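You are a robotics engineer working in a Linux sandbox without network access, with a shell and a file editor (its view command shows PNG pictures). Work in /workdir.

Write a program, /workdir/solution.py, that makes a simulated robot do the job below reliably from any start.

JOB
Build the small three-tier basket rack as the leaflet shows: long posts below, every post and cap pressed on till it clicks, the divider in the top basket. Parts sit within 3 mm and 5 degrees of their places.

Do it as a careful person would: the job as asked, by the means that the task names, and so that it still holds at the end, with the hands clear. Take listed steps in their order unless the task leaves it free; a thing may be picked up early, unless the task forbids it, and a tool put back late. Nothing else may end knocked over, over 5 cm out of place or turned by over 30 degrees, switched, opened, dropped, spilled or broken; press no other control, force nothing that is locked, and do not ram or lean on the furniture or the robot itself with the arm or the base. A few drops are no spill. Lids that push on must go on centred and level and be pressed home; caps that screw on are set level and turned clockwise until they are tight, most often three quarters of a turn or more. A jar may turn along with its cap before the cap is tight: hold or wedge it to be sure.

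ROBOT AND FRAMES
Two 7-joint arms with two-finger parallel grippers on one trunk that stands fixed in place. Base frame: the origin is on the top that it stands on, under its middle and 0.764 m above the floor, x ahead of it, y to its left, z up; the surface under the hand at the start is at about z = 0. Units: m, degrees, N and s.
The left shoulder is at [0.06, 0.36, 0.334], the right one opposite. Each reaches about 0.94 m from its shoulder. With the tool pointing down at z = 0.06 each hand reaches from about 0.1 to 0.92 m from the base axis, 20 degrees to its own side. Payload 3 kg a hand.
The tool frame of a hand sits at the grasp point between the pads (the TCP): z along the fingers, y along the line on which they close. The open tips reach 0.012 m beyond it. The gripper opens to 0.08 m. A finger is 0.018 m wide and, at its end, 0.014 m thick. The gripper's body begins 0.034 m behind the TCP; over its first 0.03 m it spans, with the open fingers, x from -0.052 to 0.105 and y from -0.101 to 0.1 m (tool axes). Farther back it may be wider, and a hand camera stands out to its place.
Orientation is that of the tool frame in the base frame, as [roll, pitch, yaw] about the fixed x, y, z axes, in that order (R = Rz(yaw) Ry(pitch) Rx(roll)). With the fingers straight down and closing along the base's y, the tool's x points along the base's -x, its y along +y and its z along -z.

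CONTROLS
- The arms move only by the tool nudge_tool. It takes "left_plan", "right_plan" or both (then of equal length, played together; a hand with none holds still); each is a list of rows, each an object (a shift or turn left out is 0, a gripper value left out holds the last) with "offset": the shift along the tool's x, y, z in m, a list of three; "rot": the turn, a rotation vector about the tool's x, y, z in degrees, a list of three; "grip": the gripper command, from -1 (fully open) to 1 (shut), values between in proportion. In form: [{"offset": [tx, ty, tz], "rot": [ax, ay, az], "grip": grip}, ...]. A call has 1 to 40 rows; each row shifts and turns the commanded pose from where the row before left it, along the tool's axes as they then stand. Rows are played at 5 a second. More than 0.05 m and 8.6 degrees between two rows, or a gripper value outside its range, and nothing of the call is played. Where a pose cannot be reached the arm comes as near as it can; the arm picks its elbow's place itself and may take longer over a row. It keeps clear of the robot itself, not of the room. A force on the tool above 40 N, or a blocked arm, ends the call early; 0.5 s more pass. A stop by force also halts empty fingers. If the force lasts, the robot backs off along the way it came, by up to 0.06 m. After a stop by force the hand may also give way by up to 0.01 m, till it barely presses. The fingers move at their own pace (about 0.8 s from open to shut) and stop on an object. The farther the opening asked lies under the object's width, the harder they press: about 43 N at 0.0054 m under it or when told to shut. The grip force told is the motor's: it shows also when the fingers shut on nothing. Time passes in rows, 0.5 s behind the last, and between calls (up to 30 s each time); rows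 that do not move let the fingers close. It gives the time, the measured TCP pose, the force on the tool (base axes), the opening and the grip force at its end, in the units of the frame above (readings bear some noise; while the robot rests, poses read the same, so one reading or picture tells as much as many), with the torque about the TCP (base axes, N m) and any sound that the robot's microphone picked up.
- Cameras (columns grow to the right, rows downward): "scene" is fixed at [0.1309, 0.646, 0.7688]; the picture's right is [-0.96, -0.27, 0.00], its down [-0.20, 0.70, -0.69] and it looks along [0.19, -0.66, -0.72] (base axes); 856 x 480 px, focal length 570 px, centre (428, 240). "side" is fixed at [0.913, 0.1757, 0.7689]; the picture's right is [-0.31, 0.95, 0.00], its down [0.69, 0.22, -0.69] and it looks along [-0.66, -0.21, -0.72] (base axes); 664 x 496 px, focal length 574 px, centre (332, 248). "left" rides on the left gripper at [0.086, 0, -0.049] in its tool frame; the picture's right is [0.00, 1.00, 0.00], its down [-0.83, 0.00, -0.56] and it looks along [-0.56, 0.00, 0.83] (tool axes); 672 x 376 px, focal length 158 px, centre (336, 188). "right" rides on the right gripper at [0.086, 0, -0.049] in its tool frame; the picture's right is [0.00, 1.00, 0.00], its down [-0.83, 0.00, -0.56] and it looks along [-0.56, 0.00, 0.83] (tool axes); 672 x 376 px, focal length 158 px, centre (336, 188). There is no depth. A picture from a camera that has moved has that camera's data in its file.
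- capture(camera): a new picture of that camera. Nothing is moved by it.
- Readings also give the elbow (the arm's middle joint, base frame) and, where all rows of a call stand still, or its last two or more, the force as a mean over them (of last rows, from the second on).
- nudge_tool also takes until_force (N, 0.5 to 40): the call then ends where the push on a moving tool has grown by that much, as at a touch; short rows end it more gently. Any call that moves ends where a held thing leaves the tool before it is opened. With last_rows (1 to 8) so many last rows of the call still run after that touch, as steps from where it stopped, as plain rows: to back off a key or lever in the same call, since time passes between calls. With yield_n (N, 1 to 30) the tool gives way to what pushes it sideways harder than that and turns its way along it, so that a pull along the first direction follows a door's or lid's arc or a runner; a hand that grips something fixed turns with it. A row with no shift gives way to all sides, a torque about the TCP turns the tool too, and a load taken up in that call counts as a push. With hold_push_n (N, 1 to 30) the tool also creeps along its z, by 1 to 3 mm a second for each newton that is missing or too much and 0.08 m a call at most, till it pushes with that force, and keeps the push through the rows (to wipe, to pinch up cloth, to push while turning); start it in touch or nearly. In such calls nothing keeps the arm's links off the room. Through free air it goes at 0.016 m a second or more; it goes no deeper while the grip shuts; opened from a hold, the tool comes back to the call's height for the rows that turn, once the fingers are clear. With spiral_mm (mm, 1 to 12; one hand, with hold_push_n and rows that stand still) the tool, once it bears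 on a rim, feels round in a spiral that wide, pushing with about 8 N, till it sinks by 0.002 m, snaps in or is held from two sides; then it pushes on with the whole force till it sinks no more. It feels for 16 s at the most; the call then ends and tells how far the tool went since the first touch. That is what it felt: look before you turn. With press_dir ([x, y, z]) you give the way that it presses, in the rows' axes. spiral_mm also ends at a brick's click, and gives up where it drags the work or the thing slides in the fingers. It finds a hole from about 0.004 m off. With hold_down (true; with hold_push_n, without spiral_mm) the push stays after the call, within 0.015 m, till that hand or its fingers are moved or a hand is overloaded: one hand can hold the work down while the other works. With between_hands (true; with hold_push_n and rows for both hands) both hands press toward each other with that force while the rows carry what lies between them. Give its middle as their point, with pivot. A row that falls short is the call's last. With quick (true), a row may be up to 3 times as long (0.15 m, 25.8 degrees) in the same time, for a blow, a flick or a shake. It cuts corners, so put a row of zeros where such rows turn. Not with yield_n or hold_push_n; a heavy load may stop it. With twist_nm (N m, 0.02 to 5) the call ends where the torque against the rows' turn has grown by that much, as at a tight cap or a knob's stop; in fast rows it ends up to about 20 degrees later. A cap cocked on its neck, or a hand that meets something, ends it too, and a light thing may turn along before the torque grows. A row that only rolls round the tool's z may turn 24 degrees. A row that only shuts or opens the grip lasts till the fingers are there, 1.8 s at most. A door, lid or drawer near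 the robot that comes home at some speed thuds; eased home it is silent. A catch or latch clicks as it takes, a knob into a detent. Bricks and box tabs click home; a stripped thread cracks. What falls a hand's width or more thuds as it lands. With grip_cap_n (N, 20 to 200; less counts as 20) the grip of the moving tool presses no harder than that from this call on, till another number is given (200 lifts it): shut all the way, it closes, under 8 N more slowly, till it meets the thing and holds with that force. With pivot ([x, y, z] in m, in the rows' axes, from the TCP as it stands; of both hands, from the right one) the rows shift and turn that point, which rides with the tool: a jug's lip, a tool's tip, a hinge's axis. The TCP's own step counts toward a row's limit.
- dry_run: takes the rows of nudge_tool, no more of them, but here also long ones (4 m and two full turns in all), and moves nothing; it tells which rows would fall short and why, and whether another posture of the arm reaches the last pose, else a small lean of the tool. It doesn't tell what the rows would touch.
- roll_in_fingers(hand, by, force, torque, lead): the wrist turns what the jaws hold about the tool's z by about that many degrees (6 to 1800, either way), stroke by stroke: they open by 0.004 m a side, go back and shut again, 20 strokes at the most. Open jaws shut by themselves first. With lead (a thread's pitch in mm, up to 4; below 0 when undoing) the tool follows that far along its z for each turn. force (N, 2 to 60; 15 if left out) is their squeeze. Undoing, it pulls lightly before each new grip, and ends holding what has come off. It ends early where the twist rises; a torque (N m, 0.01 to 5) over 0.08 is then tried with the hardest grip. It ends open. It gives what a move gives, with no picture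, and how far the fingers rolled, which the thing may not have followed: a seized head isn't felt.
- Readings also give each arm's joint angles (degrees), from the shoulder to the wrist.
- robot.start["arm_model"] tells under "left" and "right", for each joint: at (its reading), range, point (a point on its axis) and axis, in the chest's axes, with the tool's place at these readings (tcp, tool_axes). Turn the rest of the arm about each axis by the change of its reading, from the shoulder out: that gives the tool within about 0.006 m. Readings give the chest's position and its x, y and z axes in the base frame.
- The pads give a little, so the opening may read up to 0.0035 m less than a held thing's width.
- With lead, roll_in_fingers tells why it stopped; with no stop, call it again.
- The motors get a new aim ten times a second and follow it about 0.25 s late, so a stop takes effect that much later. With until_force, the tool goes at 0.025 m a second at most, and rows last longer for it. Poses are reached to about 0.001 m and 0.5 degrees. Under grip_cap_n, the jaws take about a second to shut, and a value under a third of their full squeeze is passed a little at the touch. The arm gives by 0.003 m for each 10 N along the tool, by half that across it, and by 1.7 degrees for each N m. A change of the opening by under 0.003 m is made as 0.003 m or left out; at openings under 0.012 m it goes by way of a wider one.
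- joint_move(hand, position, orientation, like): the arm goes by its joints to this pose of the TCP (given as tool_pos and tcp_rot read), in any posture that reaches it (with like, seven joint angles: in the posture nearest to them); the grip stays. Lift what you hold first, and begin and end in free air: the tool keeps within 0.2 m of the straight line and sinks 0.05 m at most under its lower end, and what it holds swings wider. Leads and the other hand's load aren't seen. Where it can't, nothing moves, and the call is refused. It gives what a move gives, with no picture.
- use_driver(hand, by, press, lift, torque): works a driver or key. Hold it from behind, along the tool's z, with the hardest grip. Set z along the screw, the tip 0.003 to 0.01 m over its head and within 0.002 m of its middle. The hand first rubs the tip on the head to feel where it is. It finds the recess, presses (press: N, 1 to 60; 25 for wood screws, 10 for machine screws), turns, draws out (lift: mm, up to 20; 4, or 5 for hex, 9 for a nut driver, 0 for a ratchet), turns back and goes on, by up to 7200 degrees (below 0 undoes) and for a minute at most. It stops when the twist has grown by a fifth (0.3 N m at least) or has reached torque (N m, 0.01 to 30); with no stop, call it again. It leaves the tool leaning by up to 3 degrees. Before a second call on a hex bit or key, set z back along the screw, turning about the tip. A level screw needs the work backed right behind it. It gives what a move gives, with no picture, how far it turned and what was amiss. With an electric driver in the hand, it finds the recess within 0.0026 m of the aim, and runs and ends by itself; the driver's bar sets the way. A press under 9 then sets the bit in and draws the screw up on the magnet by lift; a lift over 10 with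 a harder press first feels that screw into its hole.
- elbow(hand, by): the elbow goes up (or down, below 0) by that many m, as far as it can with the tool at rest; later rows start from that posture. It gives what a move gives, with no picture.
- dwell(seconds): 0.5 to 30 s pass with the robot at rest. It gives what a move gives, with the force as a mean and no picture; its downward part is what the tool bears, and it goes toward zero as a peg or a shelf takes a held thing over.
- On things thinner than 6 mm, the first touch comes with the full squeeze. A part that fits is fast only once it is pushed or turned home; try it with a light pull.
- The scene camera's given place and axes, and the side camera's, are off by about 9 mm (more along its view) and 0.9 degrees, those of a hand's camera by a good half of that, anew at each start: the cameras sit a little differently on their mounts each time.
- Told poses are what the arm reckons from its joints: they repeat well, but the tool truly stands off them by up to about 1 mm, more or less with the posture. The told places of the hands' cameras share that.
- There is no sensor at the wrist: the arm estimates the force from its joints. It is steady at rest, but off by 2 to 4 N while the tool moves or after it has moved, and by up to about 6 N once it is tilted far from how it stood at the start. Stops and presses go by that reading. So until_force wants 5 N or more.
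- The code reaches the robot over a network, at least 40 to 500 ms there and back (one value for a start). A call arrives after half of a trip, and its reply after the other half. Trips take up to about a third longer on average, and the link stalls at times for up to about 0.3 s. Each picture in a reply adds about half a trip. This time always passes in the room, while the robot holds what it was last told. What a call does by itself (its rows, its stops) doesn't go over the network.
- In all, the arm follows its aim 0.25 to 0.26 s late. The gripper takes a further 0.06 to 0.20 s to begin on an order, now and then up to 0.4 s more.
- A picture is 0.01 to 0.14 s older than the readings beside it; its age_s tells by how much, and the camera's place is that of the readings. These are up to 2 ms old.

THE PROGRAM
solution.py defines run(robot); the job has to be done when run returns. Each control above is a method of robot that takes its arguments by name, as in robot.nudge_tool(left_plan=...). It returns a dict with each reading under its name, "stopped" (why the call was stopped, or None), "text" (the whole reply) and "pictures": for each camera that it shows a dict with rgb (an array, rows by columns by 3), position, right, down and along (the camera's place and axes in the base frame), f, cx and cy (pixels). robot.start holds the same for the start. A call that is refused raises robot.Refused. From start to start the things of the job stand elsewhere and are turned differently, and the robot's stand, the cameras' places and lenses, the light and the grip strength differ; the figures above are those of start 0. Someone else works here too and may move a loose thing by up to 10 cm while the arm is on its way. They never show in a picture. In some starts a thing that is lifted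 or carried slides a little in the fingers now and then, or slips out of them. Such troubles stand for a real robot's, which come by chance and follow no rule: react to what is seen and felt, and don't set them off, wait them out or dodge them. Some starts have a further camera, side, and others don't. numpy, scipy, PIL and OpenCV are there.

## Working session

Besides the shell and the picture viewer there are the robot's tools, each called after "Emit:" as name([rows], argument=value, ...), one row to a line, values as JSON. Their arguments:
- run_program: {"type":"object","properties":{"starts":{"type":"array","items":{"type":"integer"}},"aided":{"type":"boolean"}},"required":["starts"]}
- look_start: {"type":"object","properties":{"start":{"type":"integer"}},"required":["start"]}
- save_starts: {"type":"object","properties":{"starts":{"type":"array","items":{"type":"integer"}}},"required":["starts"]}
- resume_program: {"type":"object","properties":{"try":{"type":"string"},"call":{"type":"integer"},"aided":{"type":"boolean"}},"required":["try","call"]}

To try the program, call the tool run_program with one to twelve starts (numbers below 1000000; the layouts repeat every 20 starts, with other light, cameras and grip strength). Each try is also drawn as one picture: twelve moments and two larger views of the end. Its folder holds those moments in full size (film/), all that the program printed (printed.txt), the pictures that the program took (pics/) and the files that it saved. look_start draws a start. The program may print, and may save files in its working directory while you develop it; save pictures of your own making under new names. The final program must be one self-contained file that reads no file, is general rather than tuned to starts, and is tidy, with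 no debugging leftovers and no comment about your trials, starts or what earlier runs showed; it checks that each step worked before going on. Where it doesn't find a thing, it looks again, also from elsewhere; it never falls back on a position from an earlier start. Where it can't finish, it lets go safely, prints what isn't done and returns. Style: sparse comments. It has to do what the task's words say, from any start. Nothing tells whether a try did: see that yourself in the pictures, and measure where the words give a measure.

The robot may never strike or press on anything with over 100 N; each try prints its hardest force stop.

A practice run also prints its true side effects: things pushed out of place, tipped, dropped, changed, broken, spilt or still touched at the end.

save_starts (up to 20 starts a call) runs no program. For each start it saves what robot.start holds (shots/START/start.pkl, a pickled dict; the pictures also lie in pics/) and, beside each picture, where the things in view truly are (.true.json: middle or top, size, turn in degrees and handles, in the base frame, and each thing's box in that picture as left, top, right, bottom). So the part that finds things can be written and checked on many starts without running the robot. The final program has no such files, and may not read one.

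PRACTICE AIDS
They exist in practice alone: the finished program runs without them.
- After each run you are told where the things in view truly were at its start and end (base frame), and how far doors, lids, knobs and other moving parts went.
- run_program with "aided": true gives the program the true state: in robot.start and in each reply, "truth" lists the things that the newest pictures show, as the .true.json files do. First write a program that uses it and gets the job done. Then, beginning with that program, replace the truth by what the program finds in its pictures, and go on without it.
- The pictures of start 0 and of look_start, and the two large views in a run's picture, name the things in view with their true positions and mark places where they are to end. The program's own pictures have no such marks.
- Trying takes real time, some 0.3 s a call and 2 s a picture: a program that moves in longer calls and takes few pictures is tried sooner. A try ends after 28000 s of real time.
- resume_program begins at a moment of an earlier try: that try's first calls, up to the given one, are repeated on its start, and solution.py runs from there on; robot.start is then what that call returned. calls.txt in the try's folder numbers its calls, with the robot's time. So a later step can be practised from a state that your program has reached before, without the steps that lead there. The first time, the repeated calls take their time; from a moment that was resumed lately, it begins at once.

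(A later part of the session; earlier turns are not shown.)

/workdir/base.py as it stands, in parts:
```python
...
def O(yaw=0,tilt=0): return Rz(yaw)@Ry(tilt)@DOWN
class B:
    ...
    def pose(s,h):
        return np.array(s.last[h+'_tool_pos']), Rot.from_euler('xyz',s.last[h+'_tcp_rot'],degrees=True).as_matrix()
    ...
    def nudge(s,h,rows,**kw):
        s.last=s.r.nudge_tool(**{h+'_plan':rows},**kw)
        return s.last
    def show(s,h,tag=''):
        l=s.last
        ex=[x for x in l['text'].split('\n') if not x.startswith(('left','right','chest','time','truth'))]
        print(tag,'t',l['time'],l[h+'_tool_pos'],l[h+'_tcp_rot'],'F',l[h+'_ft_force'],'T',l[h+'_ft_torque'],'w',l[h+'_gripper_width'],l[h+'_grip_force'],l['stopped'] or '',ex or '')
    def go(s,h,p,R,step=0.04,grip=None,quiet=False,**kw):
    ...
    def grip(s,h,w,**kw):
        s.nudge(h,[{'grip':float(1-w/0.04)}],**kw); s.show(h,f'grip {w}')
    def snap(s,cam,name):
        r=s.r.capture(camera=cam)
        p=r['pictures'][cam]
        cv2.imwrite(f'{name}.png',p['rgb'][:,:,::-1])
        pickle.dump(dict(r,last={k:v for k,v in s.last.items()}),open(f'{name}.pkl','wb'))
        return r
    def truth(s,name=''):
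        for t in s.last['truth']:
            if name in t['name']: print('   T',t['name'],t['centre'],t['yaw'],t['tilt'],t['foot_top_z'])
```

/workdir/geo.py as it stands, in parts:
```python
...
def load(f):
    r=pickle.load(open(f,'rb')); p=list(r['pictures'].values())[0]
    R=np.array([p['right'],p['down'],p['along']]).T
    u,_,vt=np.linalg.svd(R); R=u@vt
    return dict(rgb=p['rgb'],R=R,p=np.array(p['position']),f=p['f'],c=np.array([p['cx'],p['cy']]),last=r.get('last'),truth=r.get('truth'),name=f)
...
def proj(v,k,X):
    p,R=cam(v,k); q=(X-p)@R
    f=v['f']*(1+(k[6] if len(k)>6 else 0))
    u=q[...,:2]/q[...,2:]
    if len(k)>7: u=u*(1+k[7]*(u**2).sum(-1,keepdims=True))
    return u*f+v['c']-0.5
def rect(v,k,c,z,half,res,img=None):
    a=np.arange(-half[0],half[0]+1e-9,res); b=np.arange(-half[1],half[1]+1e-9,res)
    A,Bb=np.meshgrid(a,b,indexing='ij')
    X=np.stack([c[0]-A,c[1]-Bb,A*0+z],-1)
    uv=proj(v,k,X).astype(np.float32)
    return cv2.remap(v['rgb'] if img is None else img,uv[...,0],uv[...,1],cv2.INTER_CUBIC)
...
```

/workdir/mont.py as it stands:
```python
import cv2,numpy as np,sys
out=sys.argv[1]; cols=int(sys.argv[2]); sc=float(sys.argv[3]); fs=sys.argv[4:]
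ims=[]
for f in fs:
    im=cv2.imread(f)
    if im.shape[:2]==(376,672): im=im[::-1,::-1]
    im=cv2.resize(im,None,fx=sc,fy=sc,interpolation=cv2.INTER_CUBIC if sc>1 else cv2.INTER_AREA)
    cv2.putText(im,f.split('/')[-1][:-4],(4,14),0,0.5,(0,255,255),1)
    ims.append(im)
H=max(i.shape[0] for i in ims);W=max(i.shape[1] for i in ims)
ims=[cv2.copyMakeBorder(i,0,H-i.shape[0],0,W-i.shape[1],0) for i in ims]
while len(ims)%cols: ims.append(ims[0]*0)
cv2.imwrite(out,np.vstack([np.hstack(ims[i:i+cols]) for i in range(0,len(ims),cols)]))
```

View /workdir/v/a.png

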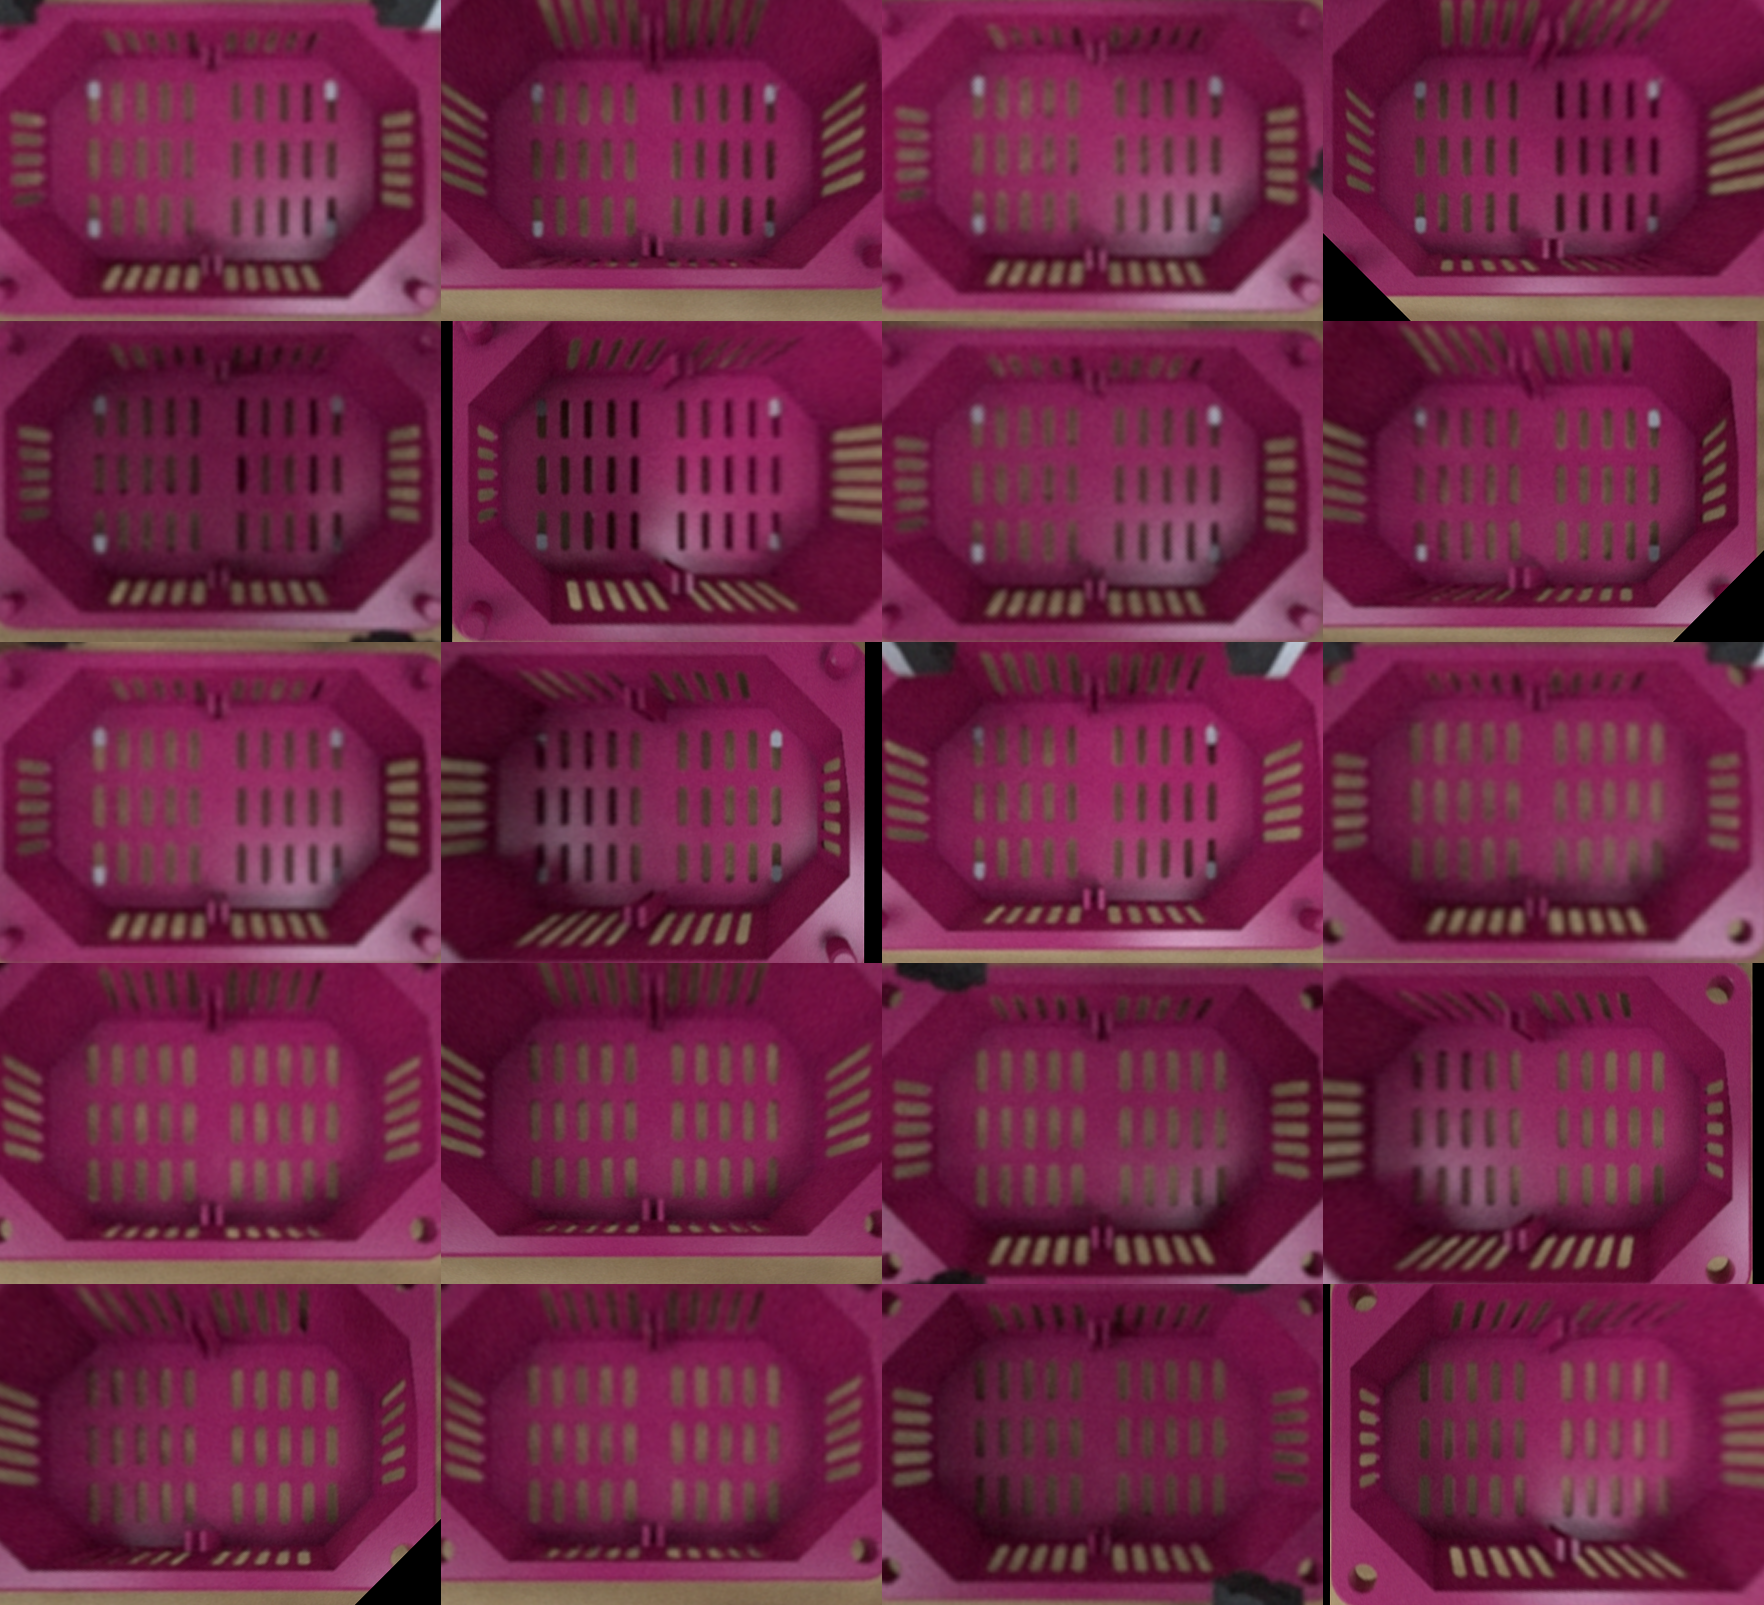

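```bash
cd /workdir; cat > t2.py <<'E'
from geo import *
vs=[load(f) for f in sorted(glob.glob('runs/004_start0/g*.pkl'))]
def chroma(rgb):
    f=rgb.astype(np.float32); return (f[...,2]-f[...,1])/(f[...,1]+f[...,2]+10)
ys=np.array([-5,-4,-3,-2,-1,1,2,3,4,5])*0.012; xs=np.array([-1,0,1])*0.0285
G=np.array([(x,y) for x in xs for y in ys])
k=np.zeros(6); Z=[0.02,0.012]; C=[np.array([0.31,0.02]),np.array([0.41,0.265])]
res=0.0005
for it in range(3):
  obs=[]
  for i,v in enumerate(vs):
    j=int(i>=11); im=rect(v,k,C[j],Z[j],(0.06,0.08),res,chroma(v['rgb']))
    T=np.zeros((201,281),np.float32)
    for x,y in G: cv2.line(T,(int(round(140-y/res)),int(round(100-x/res-15))),(int(round(140-y/res)),int(round(100-x/res+15))),-1,9)
    m=cv2.matchTemplate(im,T,cv2.TM_CCOEFF_NORMED); a,b=np.unravel_index(m.argmax(),m.shape)
    t=np.zeros((57,23),np.float32); cv2.line(t,(11,13),(11,43),-1,9); t=cv2.GaussianBlur(t,(0,0),2)
    m=cv2.matchTemplate(im,t,cv2.TM_CCOEFF_NORMED)
    for n,(x,y) in enumerate(G):
        r=int(round(100-x/res+a-28)); c=int(round(140-y/res+b-11))
        w=m[r-5:r+6,c-5:c+6]; p,q=np.unravel_index(w.argmax(),w.shape); p+=r-5;q+=c-5
        if w.max()<0.7: continue
        dp=0.5*(m[p-1,q]-m[p+1,q])/(m[p-1,q]-2*m[p,q]+m[p+1,q]); dq=0.5*(m[p,q-1]-m[p,q+1])/(m[p,q-1]-2*m[p,q]+m[p,q+1])
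        X=np.array([C[j][0]+0.06-(p+dp+28)*res,C[j][1]+0.08-(q+dq+11)*res,Z[j]])
        obs.append((i,j,n,proj(v,k,X)))
  I=np.array([o[0] for o in obs]);N=np.array([o[2] for o in obs]);UV=np.array([o[3] for o in obs])
  def resid(x,per=False):
    out=[]
    for i,v in enumerate(vs):
        j=int(i>=11); s=I==i
        g=G[N[s]]*x[14:16]+np.c_[0*N[s],np.sign(G[N[s],1])*x[16]]
        X=np.c_[g+x[8+3*j:10+3*j],np.full(s.sum(),x[10+3*j])]
        out.append((proj(v,x[:8],X)-UV[s]))
    return out if per else np.concatenate(out).ravel()
  for free in ([6,7],[]):
    x0=np.r_[k[:6],0,0,C[0],Z[0],C[1],Z[1],1,1,0]
    idx=[a for a in range(17) if a not in (6,7) or a in free]
    def f(y):
        x=x0.copy();x[idx]=y;return resid(x)
    r=least_squares(f,x0[idx],loss='soft_l1',f_scale=0.3,x_scale='jac'); x=x0.copy();x[idx]=r.x
    print(x,np.std(r.fun),len(obs))
  k=x[:6];Z=[x[10],x[13]];C=[x[8:10],x[11:13]]
for o in resid(x,True): print(o.mean(0),o.std(0),len(o))
np.save('k0.npy',k)
E
python3 t2.py
```

```text
[-0.0019  0.0025 -0.0095  0.0106 -0.0043 -0.0019  0.0144  0.0129  0.3104  0.0212  0.0163  0.4103  0.2659  0.0117  1.042   1.0295  0.0001] 0.3331703134345809 538
[-0.002   0.0025 -0.0079  0.0108 -0.0043 -0.0018  0.      0.      0.3104  0.0212  0.0158  0.4103  0.2659  0.0111  1.0518  1.0403  0.    ] 0.33538650319956415 538
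[-0.002   0.0024 -0.0097  0.0103 -0.0041 -0.0017  0.0168  0.0143  0.3105  0.0212  0.0163  0.4103  0.2659  0.0117  1.0405  1.0279  0.0001] 0.3359618811978082 540
[-0.002   0.0025 -0.0079  0.0107 -0.0041 -0.0016  0.      0.      0.3105  0.0212  0.0157  0.4103  0.2659  0.0111  1.0523  1.0408  0.    ] 0.33902116428046786 540
[-0.002   0.0024 -0.0097  0.0103 -0.0041 -0.0017  0.0169  0.0143  0.3105  0.0212  0.0163  0.4103  0.2659  0.0117  1.0405  1.0279  0.0001] 0.3359937139956636 540
[-0.002   0.0025 -0.0079  0.0107 -0.0041 -0.0016  0.      0.      0.3105  0.0212  0.0157  0.4103  0.2659  0.0111  1.0523  1.0408  0.    ] 0.3390752570361041 540
[0.0427 0.0918] [0.0968 0.5032] 28
[-0.1195  0.121 ] [0.1851 0.4247] 30
[ 0.1898 -0.1646] [0.3575 0.3039] 29
[0.1161 0.2562] [0.2609 0.1936] 17
[-0.3947 -0.0778] [0.5963 0.2182] 23
[ 0.3788 -0.1146] [0.6557 0.5186] 12
[-0.013   0.0889] [0.2992 0.3386] 27
[-0.1989 -0.0363] [0.3277 0.2613] 30
[-0.1524  0.0898] [0.3987 0.1064] 28
[ 0.1971 -0.0751] [0.5816 0.0864] 19
[ 0.1068 -0.3607] [0.1191 0.6048] 30
[ 0.3724 -0.1523] [0.0911 0.1477] 30
[-0.045   0.0831] [0.0574 0.1464] 30
[-0.0498  0.005 ] [0.0692 0.1528] 30
[-0.0127  0.152 ] [0.2889 0.094 ] 30
[-0.295  -0.0353] [0.6461 0.1415] 27
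[ 0.0162 -0.0214] [0.1513 0.1516] 30
[-0.0493 -0.0612] [0.0634 0.1443] 30
[-0.1988  0.0943] [0.2251 0.1032] 30
[0.1979 0.0453] [0.2075 0.0854] 30
```

```bash
cd /workdir; cat > t3.py <<'E'
from geo import *
vs=[load(f) for f in sorted(glob.glob('runs/004_start0/g*.pkl'))]
k=np.load('k0.npy')
res=0.00025
def grid(im,half):
    im=np.ascontiguousarray(im[:,:,::-1]); im=np.clip(im*1.5,0,255).astype(np.uint8)
    for a in np.arange(-0.1,0.101,0.01):
        c=int(round((half[1]-a)/res)); cv2.line(im,(c,0),(c,12),(255,255,255),1); cv2.putText(im,f'{a*1000:.0f}',(c-10,24),0,0.35,(255,255,255))
        r=int(round((half[0]-a)/res)); cv2.line(im,(0,r),(12,r),(255,255,255),1); cv2.putText(im,f'{a*1000:.0f}',(14,r+4),0,0.35,(255,255,255))
    return im
H=(0.08,0.11)
ims=[grid(rect(vs[i],k,(0.3105,0.0212),0.060,H,res),H) for i in (1,10)]+[grid(rect(vs[i],k,(0.4103,0.2659),0.055,H,res),H) for i in (12,13)]
cv2.imwrite('v/a.png',np.vstack([np.hstack(ims[i:i+2]) for i in range(0,4,2)]))
E
python3 t3.py;R=runs/004_start0; python3 mont.py v/b.png 1 2 $R/p1.png
```

```text
(no output)
```

View /workdir/v/a.png

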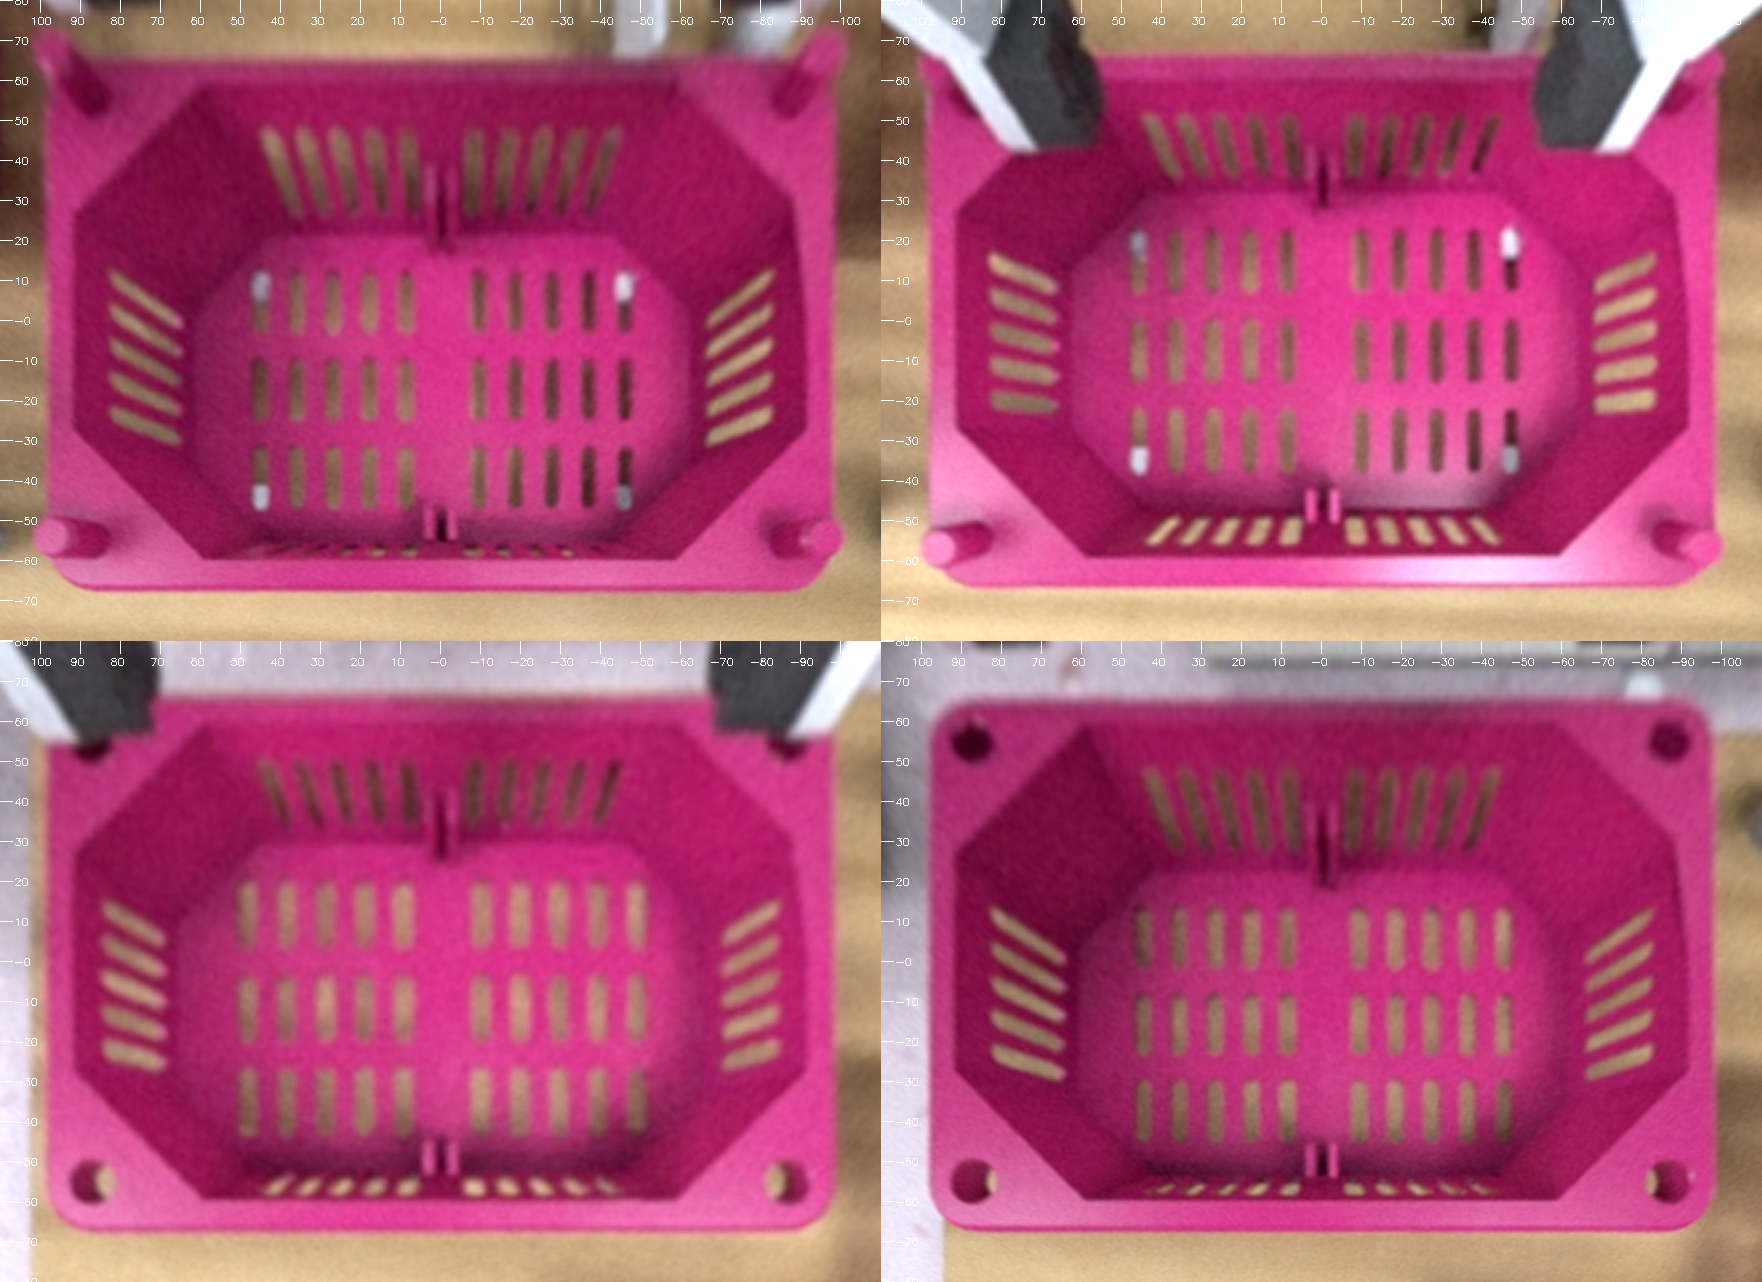

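View /workdir/v/b.png

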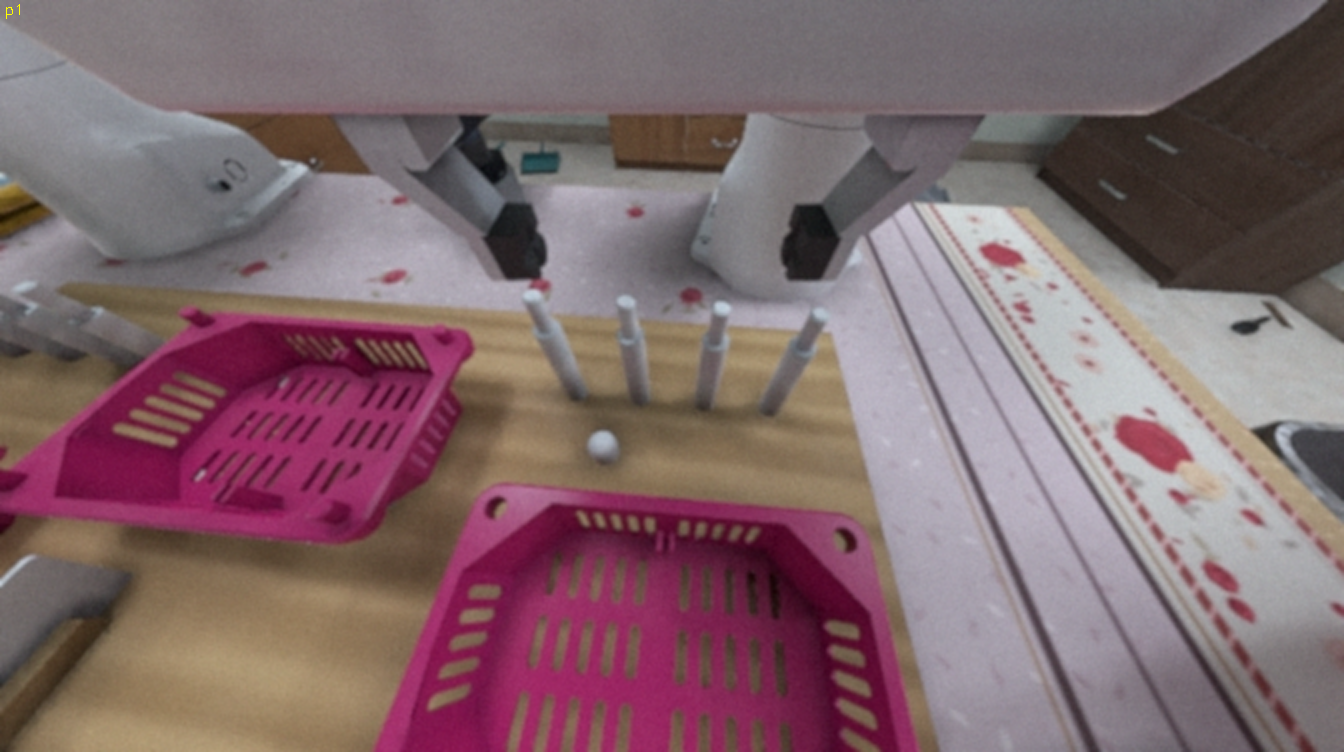

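```bash
cd /workdir; cat base.py > solution.py; cat >> solution.py <<'E'
def run(robot):
    b=B(robot)
    h='right'
    b.go('left',[0.40,0.62,0.5],O(30),quiet=True)
    b.go(h,[0.35,0.0,0.25],O(135),quiet=True)
    pegs=[(0.31+a,0.02+c) for a,c in((-0.056,-0.088),(0.056,-0.088),(-0.056,0.088),(0.056,0.088))]
    for i,(y,off) in enumerate(zip((0.185,0.235,0.285,0.335),(0,0.0015,0.0025,0.0035))):
        R=O(135)
        b.go(h,[0.26,y,0.16],R,grip=0.1,quiet=True)
        if i==0: b.snap(h,f'a{i}')
        b.go(h,[0.26,y,0.082],R,step=0.02)
        if i==0: b.snap(h,f'b{i}')
        b.grip(h,0)
        b.go(h,[0.26,y,0.21],R,quiet=True)
        x,y=pegs[i]; x+=off
        b.go(h,[x,y,0.21],R,quiet=True)
        b.go(h,[x,y,0.15],R,step=0.02)
        b.snap(h,f'c{i}'); b.truth(b and 'long') if 0 else None
        for z in (np.arange(0.147,0.1235,-0.002) if i<2 else ()):
            b.go(h,[x,y,z],R)
            if b.last['stopped']: break
        if i>=2:
            b.go(h,[x,y,0.13],R,step=0.002,until_force=10)
            b.nudge(h,[{}]*5,hold_push_n=25,spiral_mm=4); b.show(h,'spiral'); b.cmd[h]=b.pose(h)
        b.last=dict(b.last,truth=b.snap(h,f'd{i}')['truth']); b.truth('long')
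        b.grip(h,0.036)
        p=b.cmd[h][0]
        b.go(h,[p[0],p[1],0.21],R,quiet=True)
        b.go(h,[0.26,0.2,0.21],R,quiet=True)
E
```

```text
(no output)
```

Emit:
run_program(starts=[0], aided=true)

```text
start 0: the program ran to its end; ended at 127 s after 76 calls; force stops 0; side effects: none; picture: runs/005_start0/film.png
truly, at the start (base frame, m): small footed basket middle [0.31, 0.02, 0.041], turned -90.0 degrees; small basket middle [0.41, 0.265, 0.032], turned -90.0 degrees; small basket middle [0.41, -0.225, 0.032], turned -90.0 degrees; basket divider middle [0.45, -0.04, 0.035], turned -90.0 degrees; long post middle [0.26, 0.185, 0.06], turned -90.0 degrees; long post middle [0.26, 0.235, 0.06], turned -90.0 degrees; long post middle [0.26, 0.285, 0.06], turned -90.0 degrees; long post middle [0.26, 0.335, 0.06], turned -90.0 degrees; short post middle [0.26, -0.145, 0.05], turned -90.0 degrees; short post middle [0.26, -0.195, 0.05], turned -90.0 degrees; short post middle [0.26, -0.245, 0.05], turned -90.0 degrees; short post middle [0.26, -0.295, 0.05], turned -90.0 degrees; post cap middle [0.43, -0.087, 0.02], turned 64.0 degrees; post cap middle [0.505, 0.167, 0.02], turned 63.0 degrees; post cap middle [0.479, 0.107, 0.02], turned -170.0 degrees; post cap middle [0.306, 0.217, 0.02], turned -78.0 degrees
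truly, at the end (base frame, m): small footed basket middle [0.321, -0.004, 0.041], turned -88.0 degrees; small basket middle [0.41, 0.265, 0.032], turned -90.0 degrees; small basket middle [0.41, -0.225, 0.032], turned -90.0 degrees; basket divider middle [0.45, -0.04, 0.035], turned -90.0 degrees; long post middle [0.269, -0.093, 0.111], turned -88.0 degrees; long post middle [0.29, -0.031, 0.026], turned -170.0 degrees; long post middle [0.257, 0.108, 0.06], turned -85.0 degrees; long post middle [0.369, 0.108, 0.06], turned -90.0 degrees; short post middle [0.26, -0.145, 0.05], turned -90.0 degrees; short post middle [0.26, -0.195, 0.05], turned -90.0 degrees; short post middle [0.26, -0.245, 0.05], turned -90.0 degrees; short post middle [0.26, -0.295, 0.05], turned -90.0 degrees; post cap middle [0.43, -0.087, 0.02], turned 64.0 degrees; post cap middle [0.505, 0.167, 0.02], turned 63.0 degrees; post cap middle [0.479, 0.107, 0.02], turned -170.0 degrees; post cap middle [0.306, 0.217, 0.02], turned -78.0 degrees
 -0.11, 0.109] -85.0 22 [0.057, 0.16]
   T long post [0.37, -0.072, 0.105] -92.0 15 [0.053, 0.157]
   T long post [0.26, 0.285, 0.06] -90.0 0 [0.009, 0.111]
   T long post [0.26, 0.335, 0.06] -90.0 0 [0.009, 0.111]
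grip 0.036 t 51.3 [0.3682, -0.0685, 0.1252] [180.0, -0.1, -45.0] F [0.3, -1.5, 0.3] T [0.15, 0.06, -0.09] w 0.036 0.1  
go right [0.26  0.285 0.082] t 57.2 [0.2601, 0.2848, 0.0823] [180.0, -0.1, -45.0] F [0.8, -1.0, 0.0] T [0.11, 0.16, -0.05] w 0.036 0.0  
grip 0 t 58.3 [0.26, 0.2846, 0.0822] [180.0, -0.1, -45.0] F [0.7, -1.0, -0.1] T [0.13, 0.15, -0.05] w 0.0148 42.9  
go right [0.2565 0.108  0.15  ] t 62.7 [0.256, 0.1075, 0.1497] [-179.9, -0.1, -45.0] F [-1.1, -1.5, 0.5] T [0.22, -0.07, 0.02] w 0.0148 43.2  
go right [0.2565 0.108  0.13  ] t 65.4 [0.2572, 0.1077, 0.1299] [180.0, -0.1, -45.0] F [-0.7, -1.2, 1.2] T [0.1, -0.05, -0.06] w 0.0148 42.9  
spiral t 85.6 [0.2572, 0.1086, 0.0811] [180.0, -0.1, -45.0] F [1.5, -3.3, 9.6] T [0.02, -0.06, -0.08] w 0.0148 42.9  ['the right tool went since the first touch: [-0.0002, 0.0003, -0.0006]']
   T long post [0.271, -0.091, 0.111] -87.0 0 [0.06, 0.162]
   T long post [0.29, -0.029, 0.026] -169.0 90 [0.014, 0.037]
   T long post [0.257, 0.109, 0.06] -85.0 0 [0.009, 0.111]
   T long post [0.26, 0.335, 0.06] -90.0 0 [0.009, 0.111]
grip 0.036 t 87.1 [0.257, 0.1085, 0.081] [179.9, -0.1, -45.0] F [0.1, -1.4, 2.1] T [0.11, 0.05, -0.08] w 0.0357 0.0  
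go right [0.26  0.335 0.082] t 93.4 [0.2586, 0.335, 0.0787] [180.0, 0.1, -45.1] F [0.0, -1.4, 1.0] T [0.2, 0.0, -0.1] w 0.0357 0.1  
grip 0 t 94.6 [0.2588, 0.335, 0.0801] [-179.8, 0.2, -45.1] F [0.8, 0.1, 2.9] T [0.27, 0.02, -0.07] w 0.0148 43.2  
go right [0.3695 0.108  0.15  ] t 99.3 [0.3673, 0.1078, 0.1468] [180.0, 0.1, -45.0] F [0.3, -1.7, 1.3] T [0.17, 0.05, -0.02] w 0.0148 43.3  
go right [0.3695 0.108  0.13  ] t 102.0 [0.3681, 0.1075, 0.1266] [180.0, 0.1, -45.1] F [-1.3, -0.7, -1.0] T [0.1, -0.21, 0.05] w 0.0148 43.3  
spiral t 122.1 [0.3684, 0.1083, 0.0797] [-179.9, 0.4, -46.0] F [-0.7, 0.8, 7.5] T [0.15, 0.16, -0.06] w 0.0148 42.9  ['the right tool went since the first touch: [0.0003, 0.0, -0.0003]']
   T long post [0.269, -0.093, 0.111] -88.0 0 [0.06, 0.162]
   T long post [0.29, -0.031, 0.026] -170.0 90 [0.014, 0.037]
   T long post [0.257, 0.108, 0.06] -85.0 0 [0.009, 0.111]
   T long post [0.369, 0.108, 0.06] -90.0 0 [0.009, 0.111]
grip 0.036 t 123.8 [0.3684, 0.1082, 0.0797] [-179.9, 0.4, -46.0] F [0.5, -1.2, 0.4] T [0.1, 0.06, -0.04] w 0.036 0.1
```

```bash
cd /workdir; cat runs/005_start0/printed.txt | cut -c1-420
```

```text
go right [0.26  0.185 0.082] t 11.5 [0.2603, 0.1849, 0.0821] [-180.0, 0.0, -45.0] F [-1.1, -1.5, 0.9] T [0.14, -0.06, -0.01] w 0.0365 0.1  
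grip 0 t 12.8 [0.2603, 0.185, 0.0822] [-180.0, 0.0, -45.0] F [-1.1, -1.5, 1.0] T [0.16, -0.07, -0.01] w 0.0148 42.9  
go right [ 0.254 -0.068  0.15 ] t 17.3 [0.2543, -0.0683, 0.1505] [180.0, 0.0, -45.0] F [2.0, -0.4, 1.8] T [0.03, 0.34, -0.1] w 0.0148 42.4  
go right [ 0.254 -0.068  0.147] t 18.2 [0.2543, -0.0684, 0.1475] [180.0, 0.0, -45.0] F [1.4, -1.4, 1.7] T [0.08, 0.18, -0.12] w 0.0148 43.1  
go right [ 0.254 -0.068  0.145] t 18.9 [0.2543, -0.0686, 0.1455] [180.0, 0.0, -45.0] F [1.2, -1.0, 1.6] T [0.09, 0.09, 0.02] w 0.0148 42.6  
go right [ 0.254 -0.068  0.143] t 19.7 [0.2544, -0.0683, 0.144] [-179.9, 0.0, -45.0] F [0.9, -0.9, 3.7] T [0.14, 0.04, -0.11] w 0.0148 43.1  
go right [ 0.254 -0.068  0.141] t 20.5 [0.2541, -0.0684, 0.1411] [180.0, 0.0, -45.0] F [0.8, -2.0, 1.9] T [0.19, 0.14, -0.11] w 0.0148 43.2  
go right [ 0.254 -0.068  0.139] t 21.2 [0.2546, -0.0681, 0.1391] [180.0, 0.0, -45.0] F [1.5, -1.8, 1.7] T [0.23, 0.17, -0.01] w 0.0148 43.1  
go right [ 0.254 -0.068  0.137] t 22.0 [0.2541, -0.0683, 0.1371] [180.0, 0.0, -45.0] F [1.5, -2.3, 1.1] T [0.14, 0.25, 0.0] w 0.0148 43.4  
go right [ 0.254 -0.068  0.135] t 22.8 [0.2543, -0.0681, 0.1354] [180.0, 0.0, -45.0] F [1.2, -2.3, 1.5] T [0.16, 0.33, -0.06] w 0.0148 42.8  
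go right [ 0.254 -0.068  0.133] t 23.6 [0.2544, -0.0683, 0.1346] [180.0, 0.0, -45.0] F [0.3, -3.1, 4.3] T [0.23, 0.23, -0.05] w 0.0148 42.7  
go right [ 0.254 -0.068  0.131] t 24.3 [0.2544, -0.0682, 0.1343] [179.8, 0.0, -45.0] F [-1.1, -4.7, 9.8] T [0.08, 0.24, -0.05] w 0.0148 42.9  
go right [ 0.254 -0.068  0.129] t 25.1 [0.2545, -0.0681, 0.1333] [179.9, 0.0, -45.0] F [-0.8, -4.5, 10.9] T [0.15, 0.1, -0.07] w 0.0148 42.9  ['heard: snap']
go right [ 0.254 -0.068  0.127] t 25.9 [0.2546, -0.0678, 0.1333] [179.8, 0.0, -45.0] F [-1.5, -6.0, 15.9] T [0.09, 0.16, -0.05] w 0.0148 42.7  
go right [ 0.254 -0.068  0.125] t 26.6 [0.2547, -0.0679, 0.1331] [-179.9, 0.1, -45.0] F [-2.7, -6.9, 23.5] T [0.07, 0.15, -0.05] w 0.0148 42.8  
   T long post [0.254, -0.068, 0.111] -90.0 0 [0.06, 0.162]
   T long post [0.26, 0.235, 0.06] -90.0 0 [0.009, 0.111]
   T long post [0.26, 0.285, 0.06] -90.0 0 [0.009, 0.111]
   T long post [0.26, 0.335, 0.06] -90.0 0 [0.009, 0.111]
grip 0.036 t 28.9 [0.2546, -0.0679, 0.1334] [-180.0, 0.0, -45.0] F [-0.4, -2.1, 0.9] T [0.21, 0.05, -0.04] w 0.036 0.0  
go right [0.26  0.235 0.082] t 34.6 [0.2608, 0.2354, 0.0825] [180.0, 0.0, -45.0] F [0.1, -1.5, -0.1] T [0.05, 0.02, -0.03] w 0.036 0.0  
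grip 0 t 35.8 [0.2607, 0.2352, 0.0823] [180.0, 0.0, -45.0] F [0.2, -1.5, -0.2] T [0.04, -0.01, -0.03] w 0.0148 43.1  
go right [ 0.3675 -0.068   0.15  ] t 40.8 [0.3681, -0.0688, 0.1496] [180.0, 0.0, -45.0] F [0.6, -1.7, 0.4] T [0.1, 0.17, -0.05] w 0.0148 42.5  
go right [ 0.3675 -0.068   0.147 ] t 41.7 [0.3683, -0.0688, 0.1474] [180.0, 0.0, -45.0] F [0.5, -1.3, 0.5] T [0.15, 0.05, -0.03] w 0.0148 43.3  
go right [ 0.3675 -0.068   0.145 ] t 42.5 [0.3681, -0.0686, 0.1454] [180.0, 0.0, -45.0] F [0.5, -1.5, 0.9] T [0.15, 0.11, 0.03] w 0.0148 43.2  
go right [ 0.3675 -0.068   0.143 ] t 43.2 [0.3684, -0.0685, 0.1451] [180.0, 0.0, -45.0] F [0.3, -2.0, 5.2] T [0.15, 0.07, 0.03] w 0.0148 42.6  
go right [ 0.3675 -0.068   0.141 ] t 44.0 [0.3684, -0.0686, 0.145] [-179.9, -0.1, -45.0] F [0.7, -3.2, 8.3] T [0.04, -0.02, 0.0] w 0.0148 43.1  
go right [ 0.3675 -0.068   0.139 ] t 44.8 [0.3692, -0.0683, 0.1444] [180.0, -0.3, -45.0] F [1.0, -4.4, 12.0] T [-0.17, -0.12, 0.02] w 0.0148 42.9  
go right [ 0.3675 -0.068   0.137 ] t 45.5 [0.3679, -0.0686, 0.139] [180.0, -0.1, -45.0] F [0.7, -3.2, 4.0] T [0.13, 0.08, 0.02] w 0.0148 43.4  
go right [ 0.3675 -0.068   0.135 ] t 46.3 [0.3678, -0.0688, 0.137] [180.0, -0.1, -45.0] F [-0.2, -2.7, 2.3] T [0.17, 0.02, 0.0] w 0.0148 43.2  
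go right [ 0.3675 -0.068   0.133 ] t 47.1 [0.3677, -0.0687, 0.1335] [180.0, 0.0, -45.0] F [-0.2, -1.7, 2.2] T [0.08, -0.04, -0.03] w 0.0148 43.0  
go right [ 0.3675 -0.068   0.131 ] t 47.9 [0.3677, -0.0687, 0.1321] [180.0, 0.0, -45.0] F [-0.3, -1.6, 4.1] T [0.09, -0.05, -0.06] w 0.0148 43.1  
go right [ 0.3675 -0.068   0.129 ] t 48.6 [0.3682, -0.0687, 0.1295] [180.0, -0.1, -45.0] F [0.6, -2.1, 2.6] T [0.05, 0.0, 0.06] w 0.0148 42.8  
go right [ 0.3675 -0.068   0.127 ] t 49.4 [0.3682, -0.0686, 0.1281] [-179.9, 0.0, -45.0] F [0.5, -1.3, 2.0] T [0.06, 0.02, 0.0] w 0.0148 43.3  
go right [ 0.3675 -0.068   0.125 ] t 50.2 [0.3674, -0.0689, 0.1258] [-179.9, -0.1, -45.0] F [0.8, -1.3, 2.3] T [0.15, 0.03, -0.01] w 0.0148 43.3  
   T long post [0.278, -0.11, 0.109] -85.0 22 [0.057, 0.16]
   T long post [0.37, -0.072, 0.105] -92.0 15 [0.053, 0.157]
   T long post [0.26, 0.285, 0.06] -90.0 0 [0.009, 0.111]
   T long post [0.26, 0.335, 0.06] -90.0 0 [0.009, 0.111]
grip 0.036 t 51.3 [0.3682, -0.0685, 0.1252] [180.0, -0.1, -45.0] F [0.3, -1.5, 0.3] T [0.15, 0.06, -0.09] w 0.036 0.1  
go right [0.26  0.285 0.082] t 57.2 [0.2601, 0.2848, 0.0823] [180.0, -0.1, -45.0] F [0.8, -1.0, 0.0] T [0.11, 0.16, -0.05] w 0.036 0.0  
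grip 0 t 58.3 [0.26, 0.2846, 0.0822] [180.0, -0.1, -45.0] F [0.7, -1.0, -0.1] T [0.13, 0.15, -0.05] w 0.0148 42.9  
go right [0.2565 0.108  0.15  ] t 62.7 [0.256, 0.1075, 0.1497] [-179.9, -0.1, -45.0] F [-1.1, -1.5, 0.5] T [0.22, -0.07, 0.02] w 0.0148 43.2  
go right [0.2565 0.108  0.13  ] t 65.4 [0.2572, 0.1077, 0.1299] [180.0, -0.1, -45.0] F [-0.7, -1.2, 1.2] T [0.1, -0.05, -0.06] w 0.0148 42.9  
spiral t 85.6 [0.2572, 0.1086, 0.0811] [180.0, -0.1, -45.0] F [1.5, -3.3, 9.6] T [0.02, -0.06, -0.08] w 0.0148 42.9  ['the right tool went since the first touch: [-0.0002, 0.0003, -0.0006]']
   T long post [0.271, -0.091, 0.111] -87.0 0 [0.06, 0.162]
   T long post [0.29, -0.029, 0.026] -169.0 90 [0.014, 0.037]
   T long post [0.257, 0.109, 0.06] -85.0 0 [0.009, 0.111]
   T long post [0.26, 0.335, 0.06] -90.0 0 [0.009, 0.111]
grip 0.036 t 87.1 [0.257, 0.1085, 0.081] [179.9, -0.1, -45.0] F [0.1, -1.4, 2.1] T [0.11, 0.05, -0.08] w 0.0357 0.0  
go right [0.26  0.335 0.082] t 93.4 [0.2586, 0.335, 0.0787] [180.0, 0.1, -45.1] F [0.0, -1.4, 1.0] T [0.2, 0.0, -0.1] w 0.0357 0.1  
grip 0 t 94.6 [0.2588, 0.335, 0.0801] [-179.8, 0.2, -45.1] F [0.8, 0.1, 2.9] T [0.27, 0.02, -0.07] w 0.0148 43.2  
go right [0.3695 0.108  0.15  ] t 99.3 [0.3673, 0.1078, 0.1468] [180.0, 0.1, -45.0] F [0.3, -1.7, 1.3] T [0.17, 0.05, -0.02] w 0.0148 43.3  
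go right [0.3695 0.108  0.13  ] t 102.0 [0.3681, 0.1075, 0.1266] [180.0, 0.1, -45.1] F [-1.3, -0.7, -1.0] T [0.1, -0.21, 0.05] w 0.0148 43.3  
spiral t 122.1 [0.3684, 0.1083, 0.0797] [-179.9, 0.4, -46.0] F [-0.7, 0.8, 7.5] T [0.15, 0.16, -0.06] w 0.0148 42.9  ['the right tool went since the first touch: [0.0003, 0.0, -0.0003]']
   T long post [0.269, -0.093, 0.111] -88.0 0 [0.06, 0.162]
   T long post [0.29, -0.031, 0.026] -170.0 90 [0.014, 0.037]
   T long post [0.257, 0.108, 0.06] -85.0 0 [0.009, 0.111]
   T long post [0.369, 0.108, 0.06] -90.0 0 [0.009, 0.111]
grip 0.036 t 123.8 [0.3684, 0.1082, 0.0797] [-179.9, 0.4, -46.0] F [0.5, -1.2, 0.4] T [0.1, 0.06, -0.04] w 0.036 0.1  
```

```bash
cd /workdir; cat base.py > solution.py; cat >> solution.py <<'E'
def run(robot):
    b=B(robot)
    h='right'
    def look(c,d,yaw,tilt,name):
        R=O(yaw,tilt); al=R@np.array([-0.5628,0,0.8266])
        cam=np.array(c)-al*d
        b.go('left',cam-R@[0.086,0,-0.049],R,quiet=True); r=b.snap('left',name); b.last=dict(b.last,truth=r['truth'])
    b.go('left',[0.40,0.35,0.35],O(-90),quiet=True)
    R=O(0)
    g=np.array([0.41,-0.225+0.096,0.056])
    b.go(h,g+[0,0,0.1],R,grip=0.1,quiet=True)
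    b.go(h,g,R,step=0.02); b.snap(h,'b0')
    b.grip(h,0)
    b.go(h,g+[0,0,0.25],R); r=b.snap(h,'b1'); b.last=dict(b.last,truth=r['truth']); b.truth('small basket')
    c=g+[0,0,0.24]
    look(c,0.16,-90,-56,'s0')
    look(c+[0.056,-0.008,0],0.15,-90,-56,'s1')
    look(c+[0.056,-0.008,0],0.15,-90,-76,'s2')
    look(c+[0.0,-0.008,0],0.16,-90,-76,'s3')
    b.go('left',[0.40,0.35,0.35],O(-90),quiet=True)
    b.go(h,g,R,step=0.02); b.grip(h,0.036); b.go(h,g+[0,0,0.1],R,quiet=True)
    # divider
    g=np.array([0.45,-0.04,0.054])
    b.go(h,g+[0,0,0.1],R,quiet=True); b.go(h,g,R,step=0.02); b.snap(h,'d0'); b.grip(h,0)
    b.go(h,g+[0,0,0.25],R);r=b.snap(h,'d1'); b.last=dict(b.last,truth=r['truth']); b.truth('div')
    look(g+[0,0,0.23],0.14,-90,-56,'s4')
    b.go('left',[0.40,0.35,0.35],O(-90),quiet=True)
    b.go(h,g+[0,0,0.06],R,quiet=True); b.go(h,g,R,step=0.01);b.grip(h,0.036); b.go(h,g+[0,0,0.1],R,quiet=True)
    # cap
    g=np.array([0.479,0.107,0.024]); R=O(-90)
    b.go('left',[0.40,0.45,0.35],O(-90),quiet=True)
    b.go(h,g+[0,0,0.12],R,quiet=True); b.go(h,g,R,step=0.02); b.snap(h,'c0'); b.grip(h,0); b.snap(h,'c1')
    b.go(h,g+[0,0,0.1],R,quiet=True)
    c=np.array([0.41,-0.1,0.3]); b.go(h,c,O(90),quiet=True); b.snap(h,'c2')
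    look(c,0.13,-90,-56,'s5');look(c,0.13,-90,-86,'s6')
    b.go('left',[0.40,0.45,0.35],O(-90),quiet=True)
    b.go(h,g+[0,0,0.12],R,quiet=True); b.go(h,g,R,step=0.02);b.grip(h,0.036); b.go(h,g+[0,0,0.15],R,quiet=True)
    # post
    g=np.array([0.26,0.185,0.082]); R=O(135)
    b.go(h,g+[0,0,0.1],R,quiet=True); b.go(h,g,R,step=0.02); b.snap(h,'p0'); b.grip(h,0); b.snap(h,'p1')
    b.go(h,g+[0,0,0.13],R,quiet=True)
    c=np.array([0.41,-0.1,0.35]); b.go(h,c,O(90),quiet=True); b.snap(h,'p2')
    look(c-[0,0,0.02],0.13,-90,-56,'s7');look(c-[0,0,0.07],0.13,-90,-96,'s8')
E
```

```text
(no output)
```

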